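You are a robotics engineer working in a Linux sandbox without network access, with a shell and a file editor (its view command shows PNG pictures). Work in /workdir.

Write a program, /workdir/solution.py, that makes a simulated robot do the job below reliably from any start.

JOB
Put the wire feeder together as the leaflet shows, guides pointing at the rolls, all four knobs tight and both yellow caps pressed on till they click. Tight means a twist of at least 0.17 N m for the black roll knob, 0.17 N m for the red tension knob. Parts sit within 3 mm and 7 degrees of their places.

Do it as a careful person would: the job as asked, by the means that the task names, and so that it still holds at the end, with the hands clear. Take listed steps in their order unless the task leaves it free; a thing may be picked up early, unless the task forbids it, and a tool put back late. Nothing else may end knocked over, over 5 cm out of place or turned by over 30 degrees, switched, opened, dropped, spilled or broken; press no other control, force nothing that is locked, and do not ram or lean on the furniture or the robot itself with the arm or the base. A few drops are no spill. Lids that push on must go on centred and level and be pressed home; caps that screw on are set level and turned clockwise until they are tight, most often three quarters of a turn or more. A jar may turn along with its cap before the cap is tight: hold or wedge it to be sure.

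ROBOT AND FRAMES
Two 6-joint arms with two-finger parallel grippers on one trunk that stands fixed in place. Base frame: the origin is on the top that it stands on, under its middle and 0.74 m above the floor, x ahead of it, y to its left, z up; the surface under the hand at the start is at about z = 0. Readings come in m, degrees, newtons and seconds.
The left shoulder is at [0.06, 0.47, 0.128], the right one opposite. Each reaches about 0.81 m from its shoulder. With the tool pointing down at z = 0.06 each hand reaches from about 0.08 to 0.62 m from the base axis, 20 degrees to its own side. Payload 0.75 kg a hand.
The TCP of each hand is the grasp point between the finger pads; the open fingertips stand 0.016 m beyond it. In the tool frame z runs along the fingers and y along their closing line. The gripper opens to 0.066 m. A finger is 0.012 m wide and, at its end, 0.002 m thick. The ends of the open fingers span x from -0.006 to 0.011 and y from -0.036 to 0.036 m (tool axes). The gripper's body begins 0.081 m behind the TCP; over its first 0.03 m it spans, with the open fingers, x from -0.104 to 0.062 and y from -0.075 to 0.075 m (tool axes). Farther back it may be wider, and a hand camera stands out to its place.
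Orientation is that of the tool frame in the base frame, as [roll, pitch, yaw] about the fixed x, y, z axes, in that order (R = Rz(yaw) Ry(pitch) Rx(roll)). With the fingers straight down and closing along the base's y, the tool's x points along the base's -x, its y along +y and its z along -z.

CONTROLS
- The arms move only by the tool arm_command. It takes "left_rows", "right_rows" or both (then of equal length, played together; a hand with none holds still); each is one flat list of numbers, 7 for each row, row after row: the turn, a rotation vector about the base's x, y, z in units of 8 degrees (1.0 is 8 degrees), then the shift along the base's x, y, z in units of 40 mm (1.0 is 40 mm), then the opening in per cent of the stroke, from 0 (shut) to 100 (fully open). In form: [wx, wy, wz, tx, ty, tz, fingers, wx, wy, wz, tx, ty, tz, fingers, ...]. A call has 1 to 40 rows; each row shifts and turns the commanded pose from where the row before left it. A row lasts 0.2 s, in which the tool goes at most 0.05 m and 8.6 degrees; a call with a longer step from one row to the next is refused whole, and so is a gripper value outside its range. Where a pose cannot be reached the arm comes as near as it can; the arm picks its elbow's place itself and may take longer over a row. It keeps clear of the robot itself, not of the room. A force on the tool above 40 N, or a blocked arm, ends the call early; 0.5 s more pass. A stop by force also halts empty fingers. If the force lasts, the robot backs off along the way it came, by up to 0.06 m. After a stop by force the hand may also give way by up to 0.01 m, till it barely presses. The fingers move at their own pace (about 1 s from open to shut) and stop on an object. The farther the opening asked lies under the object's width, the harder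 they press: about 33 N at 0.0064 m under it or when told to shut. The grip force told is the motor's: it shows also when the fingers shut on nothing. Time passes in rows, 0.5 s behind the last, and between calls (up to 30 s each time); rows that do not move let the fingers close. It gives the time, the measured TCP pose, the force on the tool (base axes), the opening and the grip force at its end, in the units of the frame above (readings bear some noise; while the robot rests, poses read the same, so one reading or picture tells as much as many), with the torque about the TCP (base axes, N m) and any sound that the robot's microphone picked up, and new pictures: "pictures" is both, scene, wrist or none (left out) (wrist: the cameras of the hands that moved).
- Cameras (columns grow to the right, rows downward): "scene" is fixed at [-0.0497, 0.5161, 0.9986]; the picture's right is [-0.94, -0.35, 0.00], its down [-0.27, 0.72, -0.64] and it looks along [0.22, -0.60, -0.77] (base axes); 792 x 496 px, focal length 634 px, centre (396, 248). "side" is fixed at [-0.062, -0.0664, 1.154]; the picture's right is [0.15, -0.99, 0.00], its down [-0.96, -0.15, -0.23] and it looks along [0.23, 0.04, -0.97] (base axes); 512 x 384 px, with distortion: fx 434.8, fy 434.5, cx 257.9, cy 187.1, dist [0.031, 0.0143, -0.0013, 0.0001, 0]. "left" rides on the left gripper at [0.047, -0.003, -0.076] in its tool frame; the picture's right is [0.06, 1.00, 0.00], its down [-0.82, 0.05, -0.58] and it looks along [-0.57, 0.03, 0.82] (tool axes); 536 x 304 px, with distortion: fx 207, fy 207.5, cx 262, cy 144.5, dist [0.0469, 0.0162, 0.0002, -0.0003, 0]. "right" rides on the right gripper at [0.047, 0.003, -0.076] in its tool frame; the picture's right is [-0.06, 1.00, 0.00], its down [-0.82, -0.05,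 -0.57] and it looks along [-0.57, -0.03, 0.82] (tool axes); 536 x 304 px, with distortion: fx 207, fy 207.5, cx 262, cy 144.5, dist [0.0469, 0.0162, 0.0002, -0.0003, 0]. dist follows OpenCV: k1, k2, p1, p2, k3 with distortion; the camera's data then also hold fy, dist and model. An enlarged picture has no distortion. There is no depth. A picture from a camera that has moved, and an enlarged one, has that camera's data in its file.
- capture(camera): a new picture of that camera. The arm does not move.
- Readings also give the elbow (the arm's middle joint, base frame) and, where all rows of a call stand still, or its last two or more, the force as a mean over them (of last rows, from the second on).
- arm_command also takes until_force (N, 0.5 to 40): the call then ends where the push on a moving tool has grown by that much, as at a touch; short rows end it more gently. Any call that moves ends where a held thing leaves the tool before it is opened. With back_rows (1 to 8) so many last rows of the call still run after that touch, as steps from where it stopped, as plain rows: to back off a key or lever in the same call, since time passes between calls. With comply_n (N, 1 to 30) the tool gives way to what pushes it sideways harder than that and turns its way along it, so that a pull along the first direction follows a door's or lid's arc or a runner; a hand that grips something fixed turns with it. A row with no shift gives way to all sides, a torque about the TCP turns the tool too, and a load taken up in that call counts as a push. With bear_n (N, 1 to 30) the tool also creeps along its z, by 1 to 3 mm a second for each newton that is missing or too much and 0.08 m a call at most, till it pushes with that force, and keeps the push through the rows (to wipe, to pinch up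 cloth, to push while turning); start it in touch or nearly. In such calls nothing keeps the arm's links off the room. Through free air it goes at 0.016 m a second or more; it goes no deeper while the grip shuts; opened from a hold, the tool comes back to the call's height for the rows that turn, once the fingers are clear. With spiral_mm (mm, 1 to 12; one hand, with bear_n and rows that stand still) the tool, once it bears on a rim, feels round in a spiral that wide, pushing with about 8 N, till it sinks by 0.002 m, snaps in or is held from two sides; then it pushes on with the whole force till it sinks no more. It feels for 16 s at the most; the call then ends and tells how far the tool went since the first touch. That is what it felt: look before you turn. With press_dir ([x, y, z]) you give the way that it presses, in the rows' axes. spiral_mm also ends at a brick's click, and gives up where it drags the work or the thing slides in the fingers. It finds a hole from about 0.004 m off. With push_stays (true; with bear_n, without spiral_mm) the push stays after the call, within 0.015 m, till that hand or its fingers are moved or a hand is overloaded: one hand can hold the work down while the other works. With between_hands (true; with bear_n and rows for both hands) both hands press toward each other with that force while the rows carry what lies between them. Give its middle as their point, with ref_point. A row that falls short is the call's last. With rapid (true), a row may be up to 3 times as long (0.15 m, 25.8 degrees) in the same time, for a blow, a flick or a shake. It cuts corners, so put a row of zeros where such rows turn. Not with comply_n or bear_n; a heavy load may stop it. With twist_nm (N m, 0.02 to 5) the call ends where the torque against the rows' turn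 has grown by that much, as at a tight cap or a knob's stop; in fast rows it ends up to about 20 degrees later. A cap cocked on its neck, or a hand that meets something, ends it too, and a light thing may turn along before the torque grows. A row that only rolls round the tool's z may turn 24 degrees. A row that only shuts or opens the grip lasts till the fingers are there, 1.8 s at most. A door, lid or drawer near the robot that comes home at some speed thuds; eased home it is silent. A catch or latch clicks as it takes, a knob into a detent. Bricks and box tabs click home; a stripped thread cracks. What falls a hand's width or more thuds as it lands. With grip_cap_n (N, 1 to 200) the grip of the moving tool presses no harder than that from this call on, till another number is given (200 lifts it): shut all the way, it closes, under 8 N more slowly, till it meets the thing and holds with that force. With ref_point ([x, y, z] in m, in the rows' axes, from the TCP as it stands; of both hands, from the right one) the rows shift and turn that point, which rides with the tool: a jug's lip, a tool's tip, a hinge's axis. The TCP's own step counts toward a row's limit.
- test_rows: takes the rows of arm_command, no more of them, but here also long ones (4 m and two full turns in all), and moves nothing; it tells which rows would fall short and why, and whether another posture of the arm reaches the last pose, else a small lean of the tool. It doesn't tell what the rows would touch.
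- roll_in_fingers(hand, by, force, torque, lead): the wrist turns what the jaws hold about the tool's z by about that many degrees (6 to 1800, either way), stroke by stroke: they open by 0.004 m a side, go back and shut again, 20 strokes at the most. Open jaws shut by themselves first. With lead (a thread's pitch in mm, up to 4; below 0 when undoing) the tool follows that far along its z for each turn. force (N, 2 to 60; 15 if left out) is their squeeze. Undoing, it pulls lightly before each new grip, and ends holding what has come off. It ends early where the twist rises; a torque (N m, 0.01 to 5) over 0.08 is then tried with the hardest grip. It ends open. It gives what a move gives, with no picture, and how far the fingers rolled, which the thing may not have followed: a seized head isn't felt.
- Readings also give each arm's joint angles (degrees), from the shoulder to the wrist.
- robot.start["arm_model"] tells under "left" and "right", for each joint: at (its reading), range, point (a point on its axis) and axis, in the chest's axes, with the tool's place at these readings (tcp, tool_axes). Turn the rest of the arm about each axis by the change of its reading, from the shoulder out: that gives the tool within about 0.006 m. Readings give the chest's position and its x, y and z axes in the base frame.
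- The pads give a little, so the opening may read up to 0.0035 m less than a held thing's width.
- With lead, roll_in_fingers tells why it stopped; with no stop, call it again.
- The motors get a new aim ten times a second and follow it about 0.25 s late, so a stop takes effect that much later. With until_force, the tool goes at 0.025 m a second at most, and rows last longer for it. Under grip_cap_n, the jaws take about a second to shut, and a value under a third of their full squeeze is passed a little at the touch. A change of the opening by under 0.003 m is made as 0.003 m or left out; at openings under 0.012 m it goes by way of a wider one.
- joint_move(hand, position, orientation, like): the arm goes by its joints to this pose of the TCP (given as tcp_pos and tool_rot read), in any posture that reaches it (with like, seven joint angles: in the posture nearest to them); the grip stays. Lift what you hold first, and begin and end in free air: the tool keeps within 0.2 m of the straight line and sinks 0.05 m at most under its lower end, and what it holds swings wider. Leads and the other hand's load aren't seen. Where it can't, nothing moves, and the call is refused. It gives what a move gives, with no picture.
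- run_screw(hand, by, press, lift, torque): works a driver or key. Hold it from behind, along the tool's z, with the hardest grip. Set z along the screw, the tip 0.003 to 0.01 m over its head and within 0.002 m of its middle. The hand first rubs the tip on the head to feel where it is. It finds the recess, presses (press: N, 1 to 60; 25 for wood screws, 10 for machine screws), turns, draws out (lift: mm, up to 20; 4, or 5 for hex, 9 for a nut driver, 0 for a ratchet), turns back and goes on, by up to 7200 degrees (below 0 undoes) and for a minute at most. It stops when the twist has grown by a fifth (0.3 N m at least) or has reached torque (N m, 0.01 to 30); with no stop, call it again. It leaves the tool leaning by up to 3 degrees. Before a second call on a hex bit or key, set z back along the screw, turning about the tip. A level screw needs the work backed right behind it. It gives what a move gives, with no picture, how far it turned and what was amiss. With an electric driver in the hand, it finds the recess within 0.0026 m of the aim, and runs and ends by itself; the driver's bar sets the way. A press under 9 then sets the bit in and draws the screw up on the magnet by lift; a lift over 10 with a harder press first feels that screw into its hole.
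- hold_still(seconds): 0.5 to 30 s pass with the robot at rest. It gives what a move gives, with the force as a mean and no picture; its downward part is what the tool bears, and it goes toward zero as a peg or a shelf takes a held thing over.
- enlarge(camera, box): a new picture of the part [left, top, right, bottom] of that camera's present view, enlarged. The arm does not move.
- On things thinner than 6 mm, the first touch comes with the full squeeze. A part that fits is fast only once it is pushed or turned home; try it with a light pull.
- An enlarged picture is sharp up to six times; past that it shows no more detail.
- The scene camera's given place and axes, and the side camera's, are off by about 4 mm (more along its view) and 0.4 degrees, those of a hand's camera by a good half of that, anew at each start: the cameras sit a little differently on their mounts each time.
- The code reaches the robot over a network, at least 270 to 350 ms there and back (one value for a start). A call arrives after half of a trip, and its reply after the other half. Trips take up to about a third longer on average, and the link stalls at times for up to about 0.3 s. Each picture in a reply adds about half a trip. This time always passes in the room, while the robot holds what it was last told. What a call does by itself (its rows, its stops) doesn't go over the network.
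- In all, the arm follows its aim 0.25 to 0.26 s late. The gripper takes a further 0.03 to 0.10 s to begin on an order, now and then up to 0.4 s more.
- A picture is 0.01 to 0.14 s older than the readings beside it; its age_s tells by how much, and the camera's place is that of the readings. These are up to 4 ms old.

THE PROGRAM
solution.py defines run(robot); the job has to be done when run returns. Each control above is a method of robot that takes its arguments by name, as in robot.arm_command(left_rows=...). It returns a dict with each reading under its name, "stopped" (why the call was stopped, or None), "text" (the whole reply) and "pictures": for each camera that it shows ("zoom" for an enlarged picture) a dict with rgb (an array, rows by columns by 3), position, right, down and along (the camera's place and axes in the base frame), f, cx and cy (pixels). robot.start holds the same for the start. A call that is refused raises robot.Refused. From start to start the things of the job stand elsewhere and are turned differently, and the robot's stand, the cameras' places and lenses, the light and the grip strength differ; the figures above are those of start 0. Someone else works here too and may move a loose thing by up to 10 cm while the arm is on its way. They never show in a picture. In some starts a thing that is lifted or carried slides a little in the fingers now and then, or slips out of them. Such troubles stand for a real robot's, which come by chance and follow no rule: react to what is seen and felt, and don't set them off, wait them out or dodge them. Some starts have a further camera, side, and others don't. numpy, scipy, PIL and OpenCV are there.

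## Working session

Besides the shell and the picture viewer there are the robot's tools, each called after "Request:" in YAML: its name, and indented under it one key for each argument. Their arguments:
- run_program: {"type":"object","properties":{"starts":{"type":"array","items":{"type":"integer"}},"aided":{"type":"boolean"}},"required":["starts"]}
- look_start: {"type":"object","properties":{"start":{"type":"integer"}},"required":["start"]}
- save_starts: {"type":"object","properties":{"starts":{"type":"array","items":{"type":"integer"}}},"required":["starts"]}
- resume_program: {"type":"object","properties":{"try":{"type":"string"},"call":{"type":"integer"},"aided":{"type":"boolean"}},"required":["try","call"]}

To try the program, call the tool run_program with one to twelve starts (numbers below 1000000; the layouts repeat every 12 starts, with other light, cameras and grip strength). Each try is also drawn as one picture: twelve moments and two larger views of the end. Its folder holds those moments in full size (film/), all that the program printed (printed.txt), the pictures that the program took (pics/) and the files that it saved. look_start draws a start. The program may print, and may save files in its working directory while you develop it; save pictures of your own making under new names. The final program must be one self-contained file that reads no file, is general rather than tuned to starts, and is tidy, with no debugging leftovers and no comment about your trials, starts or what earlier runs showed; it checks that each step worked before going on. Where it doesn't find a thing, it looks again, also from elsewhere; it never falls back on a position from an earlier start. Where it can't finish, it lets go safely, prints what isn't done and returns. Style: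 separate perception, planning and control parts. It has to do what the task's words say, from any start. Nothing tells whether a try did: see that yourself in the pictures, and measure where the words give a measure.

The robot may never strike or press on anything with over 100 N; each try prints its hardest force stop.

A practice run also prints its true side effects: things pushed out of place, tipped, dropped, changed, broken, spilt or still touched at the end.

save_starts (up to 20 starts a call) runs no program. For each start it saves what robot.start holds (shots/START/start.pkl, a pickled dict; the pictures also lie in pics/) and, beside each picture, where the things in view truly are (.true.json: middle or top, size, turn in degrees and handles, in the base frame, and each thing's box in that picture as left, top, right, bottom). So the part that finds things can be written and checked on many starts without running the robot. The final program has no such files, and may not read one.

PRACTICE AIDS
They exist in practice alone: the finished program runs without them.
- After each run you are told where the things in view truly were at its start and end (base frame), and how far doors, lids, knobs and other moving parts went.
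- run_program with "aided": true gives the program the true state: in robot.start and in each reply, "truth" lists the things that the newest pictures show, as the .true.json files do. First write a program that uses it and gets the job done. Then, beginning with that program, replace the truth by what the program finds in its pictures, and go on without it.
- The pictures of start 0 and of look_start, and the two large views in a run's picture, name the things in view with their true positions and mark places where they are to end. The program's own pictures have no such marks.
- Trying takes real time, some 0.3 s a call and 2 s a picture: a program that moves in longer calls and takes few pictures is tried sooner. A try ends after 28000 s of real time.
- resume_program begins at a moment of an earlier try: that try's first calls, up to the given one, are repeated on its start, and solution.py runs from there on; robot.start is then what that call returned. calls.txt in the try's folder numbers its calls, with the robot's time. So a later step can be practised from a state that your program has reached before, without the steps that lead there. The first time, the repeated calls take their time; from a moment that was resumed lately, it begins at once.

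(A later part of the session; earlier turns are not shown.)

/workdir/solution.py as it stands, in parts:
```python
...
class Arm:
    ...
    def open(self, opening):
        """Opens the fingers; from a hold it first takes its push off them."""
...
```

Request:
run_program:
  starts: [177,178,179,180,181,182,183,184,185,186,187,188]

```text
start 177: the program ran to its end; ended at 1123 s after 567 calls; force stops 0; side effects: none; picture: runs/036_start177/film.png
truly, at the start (base frame, m): blue wire guide middle [0.249, 0.011, 0.015], turned -110.0 degrees; white wire guide middle [0.293, 0.014, 0.015], turned -101.0 degrees; brass wire guide middle [0.188, -0.064, 0.015], turned -66.0 degrees; drive roll middle [0.19, 0.063, 0.007], turned -82.0 degrees; pressure arm middle [0.428, -0.368, 0.012], turned 90.0 degrees; drive roll middle [0.257, 0.112, 0.007], turned -146.0 degrees; pressure arm middle [0.257, -0.381, 0.012], turned -144.0 degrees; black roll knob middle [0.386, 0.152, 0.009], turned 177.0 degrees; red tension knob middle [0.161, -0.364, 0.016], turned -155.0 degrees; yellow pivot cap middle [0.265, -0.474, 0.008], turned -111.0 degrees; black roll knob middle [0.374, 0.003, 0.009], turned -109.0 degrees; red tension knob middle [0.354, -0.431, 0.016], turned -121.0 degrees; yellow pivot cap middle [0.429, -0.465, 0.008], turned -143.0 degrees; brass retaining cap middle [0.31, 0.49, 0.016], turned -90.0 degrees; leaflet middle [0.559, 0.34, 0.133], turned -90.0 degrees; copper nozzle middle [0.22, 0.49, 0.023], turned -90.0 degrees
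truly, at the end (base frame, m): blue wire guide middle [0.27, -0.08, 0.042], turned -90.0 degrees; white wire guide middle [0.27, -0.17, 0.042], turned -90.0 degrees; brass wire guide middle [0.27, -0.262, 0.042], turned 90.0 degrees; drive roll middle [0.25, -0.125, 0.048], turned -90.0 degrees; pressure arm middle [0.3, -0.125, 0.047], turned -91.0 degrees; drive roll middle [0.25, -0.215, 0.048], turned 180.0 degrees; pressure arm middle [0.299, -0.215, 0.047], turned -90.0 degrees; black roll knob middle [0.25, -0.215, 0.064], turned 42.0 degrees; red tension knob middle [0.316, -0.241, 0.069], turned -170.0 degrees; yellow pivot cap middle [0.316, -0.151, 0.061], turned -67.0 degrees; black roll knob middle [0.25, -0.125, 0.064], turned 178.0 degrees; red tension knob middle [0.316, -0.099, 0.069], turned -104.0 degrees; yellow pivot cap middle [0.316, -0.189, 0.061], turned -82.0 degrees; brass retaining cap middle [0.31, 0.49, 0.016], turned -90.0 degrees; copper nozzle middle [0.22, 0.49, 0.023], turned -90.0 degrees; new electrode middle [0.335, 0.25, 0.022], turned -90.0 degrees
The feeder is assembled.

start 178: the program ran to its end; ended at 1201 s after 612 calls; force stops 0; side effects: none; picture: runs/036_start178/film.png
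truly, at the start (base frame, m): blue wire guide middle [0.306, 0.015, 0.015], turned -107.0 degrees; white wire guide middle [0.241, 0.036, 0.015], turned -85.0 degrees; brass wire guide middle [0.444, -0.04, 0.015], turned -50.0 degrees; drive roll middle [0.1, -0.017, 0.007], turned 23.0 degrees; pressure arm middle [0.178, -0.267, 0.012], turned 94.0 degrees; drive roll middle [0.11, 0.055, 0.007], turned 72.0 degrees; pressure arm middle [0.535, -0.404, 0.012], turned 133.0 degrees; black roll knob middle [0.386, -0.042, 0.009], turned -148.0 degrees; red tension knob middle [0.199, -0.427, 0.016], turned -81.0 degrees; yellow pivot cap middle [0.359, -0.35, 0.008], turned -85.0 degrees; black roll knob middle [0.473, 0.028, 0.009], turned -63.0 degrees; red tension knob middle [0.35, -0.418, 0.016], turned 137.0 degrees; yellow pivot cap middle [0.421, -0.391, 0.008], turned 19.0 degrees; brass retaining cap middle [0.31, 0.49, 0.016], turned -90.0 degrees; leaflet middle [0.559, 0.34, 0.133], turned -90.0 degrees; copper nozzle middle [0.22, 0.49, 0.023], turned -90.0 degrees
truly, at the end (base frame, m): blue wire guide middle [0.27, -0.08, 0.042], turned -90.0 degrees; white wire guide middle [0.27, -0.17, 0.042], turned -90.0 degrees; brass wire guide middle [0.27, -0.262, 0.042], turned 89.0 degrees; drive roll middle [0.25, -0.215, 0.048], turned -93.0 degrees; pressure arm middle [0.299, -0.125, 0.047], turned -90.0 degrees; drive roll middle [0.25, -0.125, 0.048], turned 90.0 degrees; pressure arm middle [0.299, -0.215, 0.047], turned -90.0 degrees; black roll knob middle [0.25, -0.125, 0.064], turned -161.0 degrees; red tension knob middle [0.316, -0.241, 0.069], turned -64.0 degrees; yellow pivot cap middle [0.316, -0.189, 0.061], turned -69.0 degrees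; black roll knob middle [0.25, -0.215, 0.064], turned 177.0 degrees; red tension knob middle [0.316, -0.099, 0.069], turned 152.0 degrees; yellow pivot cap middle [0.316, -0.151, 0.061], turned 49.0 degrees; brass retaining cap middle [0.31, 0.49, 0.016], turned -90.0 degrees; copper nozzle middle [0.22, 0.49, 0.023], turned -90.0 degrees; new electrode middle [0.335, 0.25, 0.022], turned -90.0 degrees
black roll knob (outlet side): something is in the way
The feeder is assembled.

start 179: the program ran to its end; ended at 1106 s after 561 calls; force stops 0; side effects: none; picture: runs/036_start179/film.png
truly, at the start (base frame, m): blue wire guide middle [0.127, 0.114, 0.015], turned 32.0 degrees; white wire guide middle [0.324, -0.017, 0.015], turned -129.0 degrees; brass wire guide middle [0.291, 0.051, 0.015], turned -115.0 degrees; drive roll middle [0.135, -0.014, 0.007], turned -123.0 degrees; pressure arm middle [0.159, -0.126, 0.012], turned -163.0 degrees; drive roll middle [0.24, 0.123, 0.007], turned -112.0 degrees; pressure arm middle [0.11, -0.345, 0.012], turned -71.0 degrees; black roll knob middle [0.424, -0.144, 0.009], turned 161.0 degrees; red tension knob middle [0.15, -0.237, 0.016], turned -164.0 degrees; yellow pivot cap middle [0.381, -0.339, 0.008], turned 122.0 degrees; black roll knob middle [0.311, 0.112, 0.009], turned -95.0 degrees; red tension knob middle [0.214, -0.42, 0.016], turned 122.0 degrees; yellow pivot cap middle [0.301, -0.439, 0.008], turned -50.0 degrees; brass retaining cap middle [0.31, 0.49, 0.016], turned -90.0 degrees; leaflet middle [0.559, 0.34, 0.133], turned -90.0 degrees; copper nozzle middle [0.22, 0.49, 0.023], turned -90.0 degrees
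truly, at the end (base frame, m): blue wire guide middle [0.27, -0.08, 0.042], turned -90.0 degrees; white wire guide middle [0.27, -0.17, 0.042], turned -90.0 degrees; brass wire guide middle [0.27, -0.262, 0.042], turned 90.0 degrees; drive roll middle [0.25, -0.125, 0.048], turned -179.0 degrees; pressure arm middle [0.3, -0.215, 0.047], turned -90.0 degrees; drive roll middle [0.25, -0.215, 0.048], turned -90.0 degrees; pressure arm middle [0.299, -0.125, 0.047], turned -90.0 degrees; black roll knob middle [0.25, -0.125, 0.064], turned 162.0 degrees; red tension knob middle [0.316, -0.099, 0.069], turned 144.0 degrees; yellow pivot cap middle [0.316, -0.189, 0.061], turned 154.0 degrees; black roll knob middle [0.25, -0.215, 0.064], turned -130.0 degrees; red tension knob middle [0.316, -0.241, 0.069], turned 125.0 degrees; yellow pivot cap middle [0.316, -0.151, 0.061], turned -18.0 degrees; brass retaining cap middle [0.31, 0.49, 0.016], turned -90.0 degrees; copper nozzle middle [0.22, 0.49, 0.023], turned -90.0 degrees; new electrode middle [0.335, 0.25, 0.022], turned -90.0 degrees
The feeder is assembled.

start 180: the program ran to its end; ended at 1132 s after 561 calls; force stops 0; side effects: none; picture: runs/036_start180/film.png
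truly, at the start (base frame, m): blue wire guide middle [0.105, -0.026, 0.015], turned 4.0 degrees; white wire guide middle [0.278, -0.018, 0.015], turned -138.0 degrees; brass wire guide middle [0.373, -0.097, 0.015], turned -128.0 degrees; drive roll middle [0.108, 0.111, 0.007], turned -129.0 degrees; pressure arm middle [0.25, -0.394, 0.012], turned -123.0 degrees; drive roll middle [0.276, 0.113, 0.007], turned 174.0 degrees; pressure arm middle [0.111, -0.181, 0.012], turned -45.0 degrees; black roll knob middle [0.4, -0.007, 0.009], turned -164.0 degrees; red tension knob middle [0.169, -0.375, 0.016], turned -176.0 degrees; yellow pivot cap middle [0.257, -0.491, 0.008], turned -100.0 degrees; black roll knob middle [0.296, 0.062, 0.009], turned -92.0 degrees; red tension knob middle [0.34, -0.372, 0.016], turned -142.0 degrees; yellow pivot cap middle [0.396, -0.406, 0.008], turned -100.0 degrees; brass retaining cap middle [0.31, 0.49, 0.016], turned -90.0 degrees; leaflet middle [0.559, 0.34, 0.133], turned -90.0 degrees; copper nozzle middle [0.22, 0.49, 0.023], turned -90.0 degrees
truly, at the end (base frame, m): blue wire guide middle [0.27, -0.08, 0.042], turned -90.0 degrees; white wire guide middle [0.27, -0.17, 0.042], turned -90.0 degrees; brass wire guide middle [0.27, -0.261, 0.042], turned 90.0 degrees; drive roll middle [0.25, -0.125, 0.048], turned 180.0 degrees; pressure arm middle [0.299, -0.216, 0.047], turned -90.0 degrees; drive roll middle [0.25, -0.215, 0.048], turned 180.0 degrees; pressure arm middle [0.299, -0.125, 0.047], turned -90.0 degrees; black roll knob middle [0.25, -0.125, 0.064], turned 163.0 degrees; red tension knob middle [0.316, -0.241, 0.069], turned 156.0 degrees; yellow pivot cap middle [0.316, -0.151, 0.061], turned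 -40.0 degrees; black roll knob middle [0.25, -0.215, 0.064], turned -112.0 degrees; red tension knob middle [0.316, -0.099, 0.069], turned 152.0 degrees; yellow pivot cap middle [0.316, -0.189, 0.061], turned -39.0 degrees; brass retaining cap middle [0.31, 0.49, 0.016], turned -90.0 degrees; copper nozzle middle [0.22, 0.49, 0.023], turned -90.0 degrees; new electrode middle [0.335, 0.25, 0.022], turned -90.0 degrees
The feeder is assembled.

start 181: the program ran to its end; ended at 1270 s after 647 calls; force stops 0; side effects: none; picture: runs/036_start181/film.png
truly, at the start (base frame, m): blue wire guide middle [0.08, -0.061, 0.015], turned 1.0 degrees; white wire guide middle [0.309, 0.022, 0.015], turned -101.0 degrees; brass wire guide middle [0.347, 0.017, 0.015], turned -88.0 degrees; drive roll middle [0.157, -0.014, 0.007], turned -99.0 degrees; pressure arm middle [0.132, -0.308, 0.012], turned -6.0 degrees; drive roll middle [0.239, 0.11, 0.007], turned 79.0 degrees; pressure arm middle [0.438, -0.312, 0.012], turned 144.0 degrees; black roll knob middle [0.388, -0.065, 0.009], turned 113.0 degrees; red tension knob middle [0.034, -0.335, 0.016], turned -101.0 degrees; yellow pivot cap middle [0.323, -0.344, 0.008], turned 55.0 degrees; black roll knob middle [0.461, -0.014, 0.009], turned 34.0 degrees; red tension knob middle [0.198, -0.469, 0.016], turned -54.0 degrees; yellow pivot cap middle [0.314, -0.46, 0.008], turned 92.0 degrees; leaflet middle [0.559, 0.34, 0.133], turned -90.0 degrees; brass retaining cap middle [0.31, 0.49, 0.016], turned -90.0 degrees; copper nozzle middle [0.22, 0.49, 0.023], turned -90.0 degrees
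truly, at the end (base frame, m): blue wire guide middle [0.27, -0.08, 0.042], turned -90.0 degrees; white wire guide middle [0.27, -0.17, 0.042], turned -90.0 degrees; brass wire guide middle [0.27, -0.261, 0.042], turned 90.0 degrees; drive roll middle [0.25, -0.125, 0.048], turned 179.0 degrees; pressure arm middle [0.3, -0.215, 0.047], turned -90.0 degrees; drive roll middle [0.25, -0.215, 0.048], turned 90.0 degrees; pressure arm middle [0.3, -0.125, 0.047], turned -90.0 degrees; black roll knob middle [0.25, -0.125, 0.064], turned 81.0 degrees; red tension knob middle [0.316, -0.099, 0.069], turned 172.0 degrees; yellow pivot cap middle [0.316, -0.189, 0.061], turned 56.0 degrees; black roll knob middle [0.25, -0.215, 0.064], turned 31.0 degrees; red tension knob middle [0.316, -0.241, 0.069], turned -82.0 degrees; yellow pivot cap middle [0.316, -0.151, 0.061], turned 137.0 degrees; brass retaining cap middle [0.31, 0.49, 0.016], turned -90.0 degrees; copper nozzle middle [0.22, 0.49, 0.023], turned -90.0 degrees; new electrode middle [0.335, 0.25, 0.022], turned -90.0 degrees
The feeder is assembled.

start 182: the program ran to its end; ended at 1233 s after 614 calls; force stops 0; side effects: none; picture: runs/036_start182/film.png
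truly, at the start (base frame, m): blue wire guide middle [0.284, 0.108, 0.015], turned 100.0 degrees; white wire guide middle [0.202, -0.001, 0.015], turned -63.0 degrees; brass wire guide middle [0.42, -0.095, 0.015], turned 76.0 degrees; drive roll middle [0.202, 0.096, 0.007], turned 178.0 degrees; pressure arm middle [0.135, -0.327, 0.012], turned 43.0 degrees; drive roll middle [0.387, 0.076, 0.007], turned -79.0 degrees; pressure arm middle [0.417, -0.344, 0.012], turned 123.0 degrees; black roll knob middle [0.381, 0.004, 0.009], turned -60.0 degrees; red tension knob middle [0.27, -0.353, 0.016], turned 16.0 degrees; yellow pivot cap middle [0.333, -0.423, 0.008], turned 135.0 degrees; black roll knob middle [0.416, 0.18, 0.009], turned -51.0 degrees; red tension knob middle [0.247, -0.423, 0.016], turned -77.0 degrees; yellow pivot cap middle [0.45, -0.428, 0.008], turned 27.0 degrees; brass retaining cap middle [0.31, 0.49, 0.016], turned -90.0 degrees; leaflet middle [0.559, 0.34, 0.133], turned -90.0 degrees; copper nozzle middle [0.22, 0.49, 0.023], turned -90.0 degrees
truly, at the end (base frame, m): blue wire guide middle [0.27, -0.08, 0.042], turned -90.0 degrees; white wire guide middle [0.27, -0.17, 0.042], turned -90.0 degrees; brass wire guide middle [0.27, -0.261, 0.042], turned 90.0 degrees; drive roll middle [0.25, -0.125, 0.048], turned 179.0 degrees; pressure arm middle [0.3, -0.216, 0.047], turned -90.0 degrees; drive roll middle [0.25, -0.215, 0.048], turned 0.0 degrees; pressure arm middle [0.299, -0.125, 0.047], turned -90.0 degrees; black roll knob middle [0.25, -0.125, 0.064], turned -133.0 degrees; red tension knob middle [0.316, -0.099, 0.069], turned 18.0 degrees; yellow pivot cap middle [0.316, -0.189, 0.061], turned -179.0 degrees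; black roll knob middle [0.25, -0.215, 0.064], turned -157.0 degrees; red tension knob middle [0.316, -0.241, 0.069], turned -73.0 degrees; yellow pivot cap middle [0.316, -0.151, 0.061], turned 72.0 degrees; brass retaining cap middle [0.31, 0.49, 0.016], turned -90.0 degrees; copper nozzle middle [0.22, 0.49, 0.023], turned -90.0 degrees; new electrode middle [0.335, 0.25, 0.022], turned -90.0 degrees
The feeder is assembled.

start 183: the program ran to its end; ended at 1071 s after 552 calls; force stops 0; side effects: none; picture: runs/036_start183/film.png
truly, at the start (base frame, m): blue wire guide middle [0.15, -0.065, 0.015], turned 15.0 degrees; white wire guide middle [0.251, 0.048, 0.015], turned -100.0 degrees; brass wire guide middle [0.369, 0.003, 0.015], turned -121.0 degrees; drive roll middle [0.102, 0.084, 0.007], turned 4.0 degrees; pressure arm middle [0.245, -0.41, 0.012], turned -176.0 degrees; drive roll middle [0.194, 0.096, 0.007], turned 62.0 degrees; pressure arm middle [0.438, -0.095, 0.012], turned 12.0 degrees; black roll knob middle [0.329, 0.067, 0.009], turned -37.0 degrees; red tension knob middle [0.089, -0.243, 0.016], turned 154.0 degrees; yellow pivot cap middle [0.483, -0.301, 0.008], turned -74.0 degrees; black roll knob middle [0.447, 0.082, 0.009], turned 11.0 degrees; red tension knob middle [0.432, -0.286, 0.016], turned 38.0 degrees; yellow pivot cap middle [0.34, -0.334, 0.008], turned 131.0 degrees; brass retaining cap middle [0.31, 0.49, 0.016], turned -90.0 degrees; leaflet middle [0.559, 0.34, 0.133], turned -90.0 degrees; copper nozzle middle [0.22, 0.49, 0.023], turned -90.0 degrees
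truly, at the end (base frame, m): blue wire guide middle [0.27, -0.08, 0.042], turned -90.0 degrees; white wire guide middle [0.27, -0.17, 0.042], turned -90.0 degrees; brass wire guide middle [0.27, -0.262, 0.042], turned 90.0 degrees; drive roll middle [0.25, -0.215, 0.048], turned -90.0 degrees; pressure arm middle [0.299, -0.125, 0.047], turned -91.0 degrees; drive roll middle [0.25, -0.125, 0.048], turned 0.0 degrees; pressure arm middle [0.299, -0.215, 0.047], turned -90.0 degrees; black roll knob middle [0.25, -0.125, 0.064], turned -53.0 degrees; red tension knob middle [0.316, -0.099, 0.069], turned 50.0 degrees; yellow pivot cap middle [0.316, -0.151, 0.061], turned -59.0 degrees; black roll knob middle [0.25, -0.215, 0.064], turned -63.0 degrees; red tension knob middle [0.316, -0.241, 0.069], turned 38.0 degrees; yellow pivot cap middle [0.316, -0.189, 0.061], turned 148.0 degrees; brass retaining cap middle [0.31, 0.49, 0.016], turned -90.0 degrees; copper nozzle middle [0.22, 0.49, 0.023], turned -90.0 degrees; new electrode middle [0.335, 0.25, 0.022], turned -90.0 degrees
The feeder is assembled.

start 184: the program ran to its end; ended at 1291 s after 672 calls; force stops 0; side effects: none; picture: runs/036_start184/film.png
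truly, at the start (base frame, m): blue wire guide middle [0.092, -0.038, 0.015], turned 65.0 degrees; white wire guide middle [0.396, -0.024, 0.015], turned 110.0 degrees; brass wire guide middle [0.457, -0.005, 0.015], turned -6.0 degrees; drive roll middle [0.105, 0.111, 0.007], turned -126.0 degrees; pressure arm middle [0.179, -0.205, 0.012], turned 72.0 degrees; drive roll middle [0.26, 0.113, 0.007], turned -126.0 degrees; pressure arm middle [0.435, -0.273, 0.012], turned -35.0 degrees; black roll knob middle [0.352, 0.09, 0.009], turned 19.0 degrees; red tension knob middle [0.22, -0.337, 0.016], turned -89.0 degrees; yellow pivot cap middle [0.242, -0.438, 0.008], turned -114.0 degrees; black roll knob middle [0.283, 0.045, 0.009], turned -26.0 degrees; red tension knob middle [0.381, -0.455, 0.016], turned 71.0 degrees; yellow pivot cap middle [0.29, -0.411, 0.008], turned 81.0 degrees; brass retaining cap middle [0.31, 0.49, 0.016], turned -90.0 degrees; leaflet middle [0.559, 0.34, 0.133], turned -90.0 degrees; copper nozzle middle [0.22, 0.49, 0.023], turned -90.0 degrees
truly, at the end (base frame, m): blue wire guide middle [0.27, -0.08, 0.042], turned -90.0 degrees; white wire guide middle [0.27, -0.17, 0.042], turned 90.0 degrees; brass wire guide middle [0.27, -0.261, 0.042], turned 91.0 degrees; drive roll middle [0.25, -0.125, 0.048], turned 180.0 degrees; pressure arm middle [0.3, -0.124, 0.047], turned -90.0 degrees; drive roll middle [0.25, -0.215, 0.048], turned 90.0 degrees; pressure arm middle [0.299, -0.215, 0.047], turned -90.0 degrees; black roll knob middle [0.25, -0.215, 0.064], turned -8.0 degrees; red tension knob middle [0.316, -0.241, 0.069], turned -85.0 degrees; yellow pivot cap middle [0.316, -0.189, 0.061], turned -69.0 degrees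; black roll knob middle [0.25, -0.125, 0.064], turned -68.0 degrees; red tension knob middle [0.316, -0.099, 0.069], turned 94.0 degrees; yellow pivot cap middle [0.316, -0.151, 0.061], turned 126.0 degrees; brass retaining cap middle [0.31, 0.49, 0.016], turned -90.0 degrees; copper nozzle middle [0.22, 0.49, 0.023], turned -90.0 degrees; new electrode middle [0.335, 0.25, 0.022], turned -90.0 degrees
The feeder is assembled.

start 185: the program ran to its end; ended at 1162 s after 600 calls; force stops 0; side effects: none; picture: runs/036_start185/film.png
truly, at the start (base frame, m): blue wire guide middle [0.186, -0.079, 0.015], turned -115.0 degrees; white wire guide middle [0.128, -0.081, 0.015], turned 116.0 degrees; brass wire guide middle [0.389, -0.079, 0.015], turned -95.0 degrees; drive roll middle [0.14, 0.123, 0.007], turned 25.0 degrees; pressure arm middle [0.22, -0.383, 0.012], turned -163.0 degrees; drive roll middle [0.365, 0.003, 0.007], turned -96.0 degrees; pressure arm middle [0.027, -0.278, 0.012], turned -105.0 degrees; black roll knob middle [0.305, 0.014, 0.009], turned -78.0 degrees; red tension knob middle [0.203, -0.483, 0.016], turned 169.0 degrees; yellow pivot cap middle [0.357, -0.34, 0.008], turned -30.0 degrees; black roll knob middle [0.421, 0.102, 0.009], turned 3.0 degrees; red tension knob middle [0.253, -0.479, 0.016], turned 18.0 degrees; yellow pivot cap middle [0.312, -0.335, 0.008], turned -179.0 degrees; brass retaining cap middle [0.31, 0.49, 0.016], turned -90.0 degrees; leaflet middle [0.559, 0.34, 0.133], turned -90.0 degrees; copper nozzle middle [0.22, 0.49, 0.023], turned -90.0 degrees
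truly, at the end (base frame, m): blue wire guide middle [0.27, -0.08, 0.042], turned -90.0 degrees; white wire guide middle [0.27, -0.17, 0.042], turned 90.0 degrees; brass wire guide middle [0.27, -0.261, 0.042], turned 90.0 degrees; drive roll middle [0.25, -0.125, 0.048], turned 180.0 degrees; pressure arm middle [0.299, -0.215, 0.047], turned -91.0 degrees; drive roll middle [0.25, -0.215, 0.048], turned 0.0 degrees; pressure arm middle [0.3, -0.124, 0.047], turned -90.0 degrees; black roll knob middle [0.25, -0.125, 0.064], turned -124.0 degrees; red tension knob middle [0.316, -0.241, 0.069], turned -161.0 degrees; yellow pivot cap middle [0.316, -0.189, 0.061], turned 15.0 degrees; black roll knob middle [0.25, -0.215, 0.064], turned -12.0 degrees; red tension knob middle [0.316, -0.099, 0.069], turned 35.0 degrees; yellow pivot cap middle [0.316, -0.151, 0.061], turned -164.0 degrees; brass retaining cap middle [0.31, 0.49, 0.016], turned -90.0 degrees; copper nozzle middle [0.22, 0.49, 0.023], turned -90.0 degrees; new electrode middle [0.335, 0.25, 0.022], turned -90.0 degrees
The feeder is assembled.

start 186: the program ran to its end; ended at 1326 s after 635 calls; force stops 0; side effects: none; picture: runs/036_start186/film.png
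truly, at the start (base frame, m): blue wire guide middle [0.097, 0.046, 0.015], turned -63.0 degrees; white wire guide middle [0.302, -0.039, 0.015], turned -152.0 degrees; brass wire guide middle [0.403, -0.025, 0.015], turned -63.0 degrees; drive roll middle [0.216, 0.126, 0.007], turned -82.0 degrees; pressure arm middle [0.125, -0.235, 0.012], turned 173.0 degrees; drive roll middle [0.281, 0.125, 0.007], turned -60.0 degrees; pressure arm middle [0.023, -0.323, 0.012], turned -37.0 degrees; black roll knob middle [0.326, 0.022, 0.009], turned -124.0 degrees; red tension knob middle [0.369, -0.368, 0.016], turned -34.0 degrees; yellow pivot cap middle [0.253, -0.483, 0.008], turned 53.0 degrees; black roll knob middle [0.394, 0.118, 0.009], turned -75.0 degrees; red tension knob middle [0.268, -0.426, 0.016], turned -30.0 degrees; yellow pivot cap middle [0.295, -0.376, 0.008], turned -135.0 degrees; brass retaining cap middle [0.31, 0.49, 0.016], turned -90.0 degrees; leaflet middle [0.559, 0.34, 0.133], turned -90.0 degrees; copper nozzle middle [0.22, 0.49, 0.023], turned -90.0 degrees
truly, at the end (base frame, m): blue wire guide middle [0.27, -0.08, 0.042], turned -90.0 degrees; white wire guide middle [0.27, -0.17, 0.042], turned -90.0 degrees; brass wire guide middle [0.27, -0.262, 0.042], turned 90.0 degrees; drive roll middle [0.25, -0.125, 0.048], turned 180.0 degrees; pressure arm middle [0.299, -0.125, 0.047], turned -90.0 degrees; drive roll middle [0.25, -0.215, 0.048], turned 89.0 degrees; pressure arm middle [0.299, -0.216, 0.047], turned -90.0 degrees; black roll knob middle [0.25, -0.125, 0.064], turned -137.0 degrees; red tension knob middle [0.316, -0.241, 0.069], turned -54.0 degrees; yellow pivot cap middle [0.316, -0.151, 0.061], turned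 113.0 degrees; black roll knob middle [0.25, -0.215, 0.064], turned -175.0 degrees; red tension knob middle [0.316, -0.099, 0.069], turned -8.0 degrees; yellow pivot cap middle [0.316, -0.189, 0.061], turned -104.0 degrees; brass retaining cap middle [0.31, 0.49, 0.016], turned -90.0 degrees; copper nozzle middle [0.22, 0.49, 0.023], turned -90.0 degrees; new electrode middle [0.335, 0.25, 0.022], turned -90.0 degrees
The feeder is assembled.

start 187: the program ran to its end; ended at 1144 s after 576 calls; force stops 0; side effects: none; picture: runs/036_start187/film.png
truly, at the start (base frame, m): blue wire guide middle [0.11, -0.17, 0.015], turned -16.0 degrees; white wire guide middle [0.206, -0.093, 0.015], turned 85.0 degrees; brass wire guide middle [0.281, -0.048, 0.015], turned -14.0 degrees; drive roll middle [0.115, 0.083, 0.007], turned -19.0 degrees; pressure arm middle [0.253, -0.394, 0.012], turned -172.0 degrees; drive roll middle [0.273, 0.008, 0.007], turned 59.0 degrees; pressure arm middle [0.138, -0.251, 0.012], turned -27.0 degrees; black roll knob middle [0.368, -0.037, 0.009], turned -77.0 degrees; red tension knob middle [-0.001, -0.324, 0.016], turned 28.0 degrees; yellow pivot cap middle [0.266, -0.523, 0.008], turned -109.0 degrees; black roll knob middle [0.387, 0.076, 0.009], turned 20.0 degrees; red tension knob middle [0.368, -0.529, 0.016], turned 37.0 degrees; yellow pivot cap middle [0.379, -0.38, 0.008], turned 164.0 degrees; brass retaining cap middle [0.31, 0.44, 0.016], turned -90.0 degrees; leaflet middle [0.559, 0.29, 0.133], turned -90.0 degrees; copper nozzle middle [0.22, 0.44, 0.023], turned -90.0 degrees
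truly, at the end (base frame, m): blue wire guide middle [0.27, -0.13, 0.042], turned -90.0 degrees; white wire guide middle [0.27, -0.22, 0.042], turned 90.0 degrees; brass wire guide middle [0.27, -0.312, 0.042], turned 90.0 degrees; drive roll middle [0.25, -0.265, 0.048], turned -1.0 degrees; pressure arm middle [0.3, -0.265, 0.047], turned -90.0 degrees; drive roll middle [0.25, -0.175, 0.048], turned -1.0 degrees; pressure arm middle [0.299, -0.175, 0.047], turned -90.0 degrees; black roll knob middle [0.25, -0.175, 0.064], turned -145.0 degrees; red tension knob middle [0.316, -0.291, 0.069], turned -77.0 degrees; yellow pivot cap middle [0.316, -0.201, 0.061], turned -49.0 degrees; black roll knob middle [0.25, -0.265, 0.064], turned 113.0 degrees; red tension knob middle [0.316, -0.149, 0.069], turned 84.0 degrees; yellow pivot cap middle [0.316, -0.239, 0.061], turned 180.0 degrees; brass retaining cap middle [0.31, 0.44, 0.016], turned -90.0 degrees; copper nozzle middle [0.22, 0.44, 0.023], turned -90.0 degrees; leaflet middle [0.559, 0.29, 0.133], turned -90.0 degrees
The feeder is assembled.

start 188: the program ran to its end; ended at 1309 s after 639 calls; force stops 0; side effects: none; picture: runs/036_start188/film.png
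truly, at the start (base frame, m): blue wire guide middle [0.191, -0.056, 0.015], turned 88.0 degrees; white wire guide middle [0.252, -0.014, 0.015], turned 139.0 degrees; brass wire guide middle [0.316, 0.071, 0.015], turned 80.0 degrees; drive roll middle [0.204, 0.073, 0.007], turned -92.0 degrees; pressure arm middle [0.171, -0.146, 0.012], turned 77.0 degrees; drive roll middle [0.374, 0.094, 0.007], turned 25.0 degrees; pressure arm middle [0.207, -0.371, 0.012], turned -102.0 degrees; black roll knob middle [0.378, -0.093, 0.009], turned -113.0 degrees; red tension knob middle [0.279, -0.379, 0.016], turned -138.0 degrees; yellow pivot cap middle [0.274, -0.481, 0.008], turned 123.0 degrees; black roll knob middle [0.475, 0.087, 0.009], turned 18.0 degrees; red tension knob middle [0.362, -0.336, 0.016], turned 109.0 degrees; yellow pivot cap middle [0.34, -0.467, 0.008], turned 100.0 degrees; brass retaining cap middle [0.31, 0.49, 0.016], turned -90.0 degrees; copper nozzle middle [0.22, 0.49, 0.023], turned -90.0 degrees; leaflet middle [0.559, 0.34, 0.133], turned -90.0 degrees
truly, at the end (base frame, m): blue wire guide middle [0.27, -0.08, 0.042], turned -90.0 degrees; white wire guide middle [0.27, -0.17, 0.042], turned 90.0 degrees; brass wire guide middle [0.27, -0.262, 0.042], turned 90.0 degrees; drive roll middle [0.25, -0.125, 0.048], turned -90.0 degrees; pressure arm middle [0.299, -0.124, 0.047], turned -91.0 degrees; drive roll middle [0.25, -0.215, 0.048], turned -1.0 degrees; pressure arm middle [0.299, -0.215, 0.047], turned -91.0 degrees; black roll knob middle [0.25, -0.125, 0.064], turned -173.0 degrees; red tension knob middle [0.316, -0.099, 0.069], turned -139.0 degrees; yellow pivot cap middle [0.316, -0.189, 0.061], turned 165.0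 degrees; black roll knob middle [0.25, -0.215, 0.064], turned -82.0 degrees; red tension knob middle [0.316, -0.241, 0.069], turned 54.0 degrees; yellow pivot cap middle [0.316, -0.151, 0.061], turned 151.0 degrees; brass retaining cap middle [0.31, 0.49, 0.016], turned -90.0 degrees; copper nozzle middle [0.22, 0.49, 0.023], turned -90.0 degrees; new electrode middle [0.335, 0.25, 0.022], turned -90.0 degrees
The feeder is assembled.
```

```bash
cd /workdir && cmp solution.py tmp/solution_036.py && echo same; wc -l solution.py; grep -n "print(" solution.py; grep -n "open(\|pickle\|truth\|imwrite\|\.save(" solution.py; python -c "import ast;ast.parse(open('solution.py').read());print('ok')"; ls runs | tail -14; cat runs/036_start178/printed.txt
```

```text
same
2231 solution.py
1828:                print(f'{name}: {setback}')
2228:        print(f'Giving up: {setback}.')
2231:    print('Not done: ' + ', '.join(map(str, left)) if left else 'The feeder is assembled.')
1652:    def open(self, opening):
1809:            self.arm.open(self.arm.opening + 10 * MM * (self.arm.aperture == 0))
1817:            self.arm.open(FULL_OPENING)
1934:        self.arm.open(self.arm.opening + MM + 2 * gap)
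1936:        self.arm.open(FULL_OPENING)
2099:        self.arm.open(step.kind.grips[0][2] + 20 * MM)
ok
035_start175
035_start176
036_start177
036_start178
036_start179
036_start180
036_start181
036_start182
036_start183
036_start184
036_start185
036_start186
036_start187
036_start188
black roll knob (outlet side): something is in the way
The feeder is assembled.
```

View /workdir/runs/036_start178/film.png

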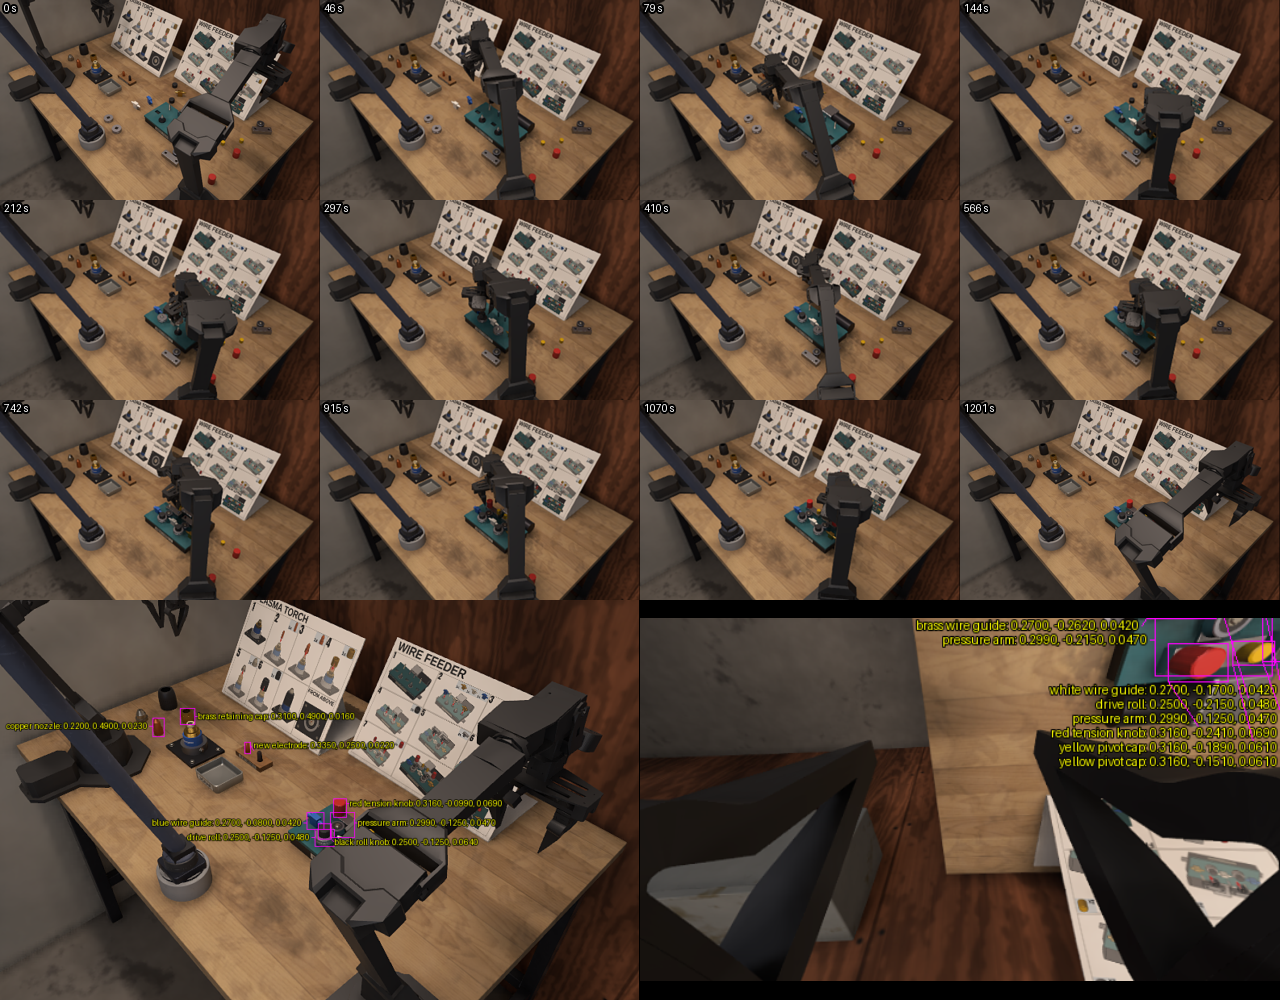

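```bash
cd /workdir && grep -n -i -E "trial|debug|todo|start [0-9]|run [0-9]|earlier run|aided|import " solution.py; python -m pyflakes solution.py 2>/dev/null; for d in runs/036_start*; do echo "$d: $(tr '\n' '|' < $d/printed.txt)"; done
```

```text
15:import itertools
16:from collections import Counter
17:from contextlib import contextmanager, suppress
18:from dataclasses import dataclass, replace
19:from functools import cache, cached_property
21:import cv2
22:import numpy as np
23:from scipy.spatial import ConvexHull, cKDTree
24:from scipy.spatial.transform import Rotation
runs/036_start177: The feeder is assembled.|
runs/036_start178: black roll knob (outlet side): something is in the way|The feeder is assembled.|
runs/036_start179: The feeder is assembled.|
runs/036_start180: The feeder is assembled.|
runs/036_start181: The feeder is assembled.|
runs/036_start182: The feeder is assembled.|
runs/036_start183: The feeder is assembled.|
runs/036_start184: The feeder is assembled.|
runs/036_start185: The feeder is assembled.|
runs/036_start186: The feeder is assembled.|
runs/036_start187: The feeder is assembled.|
runs/036_start188: The feeder is assembled.|
```

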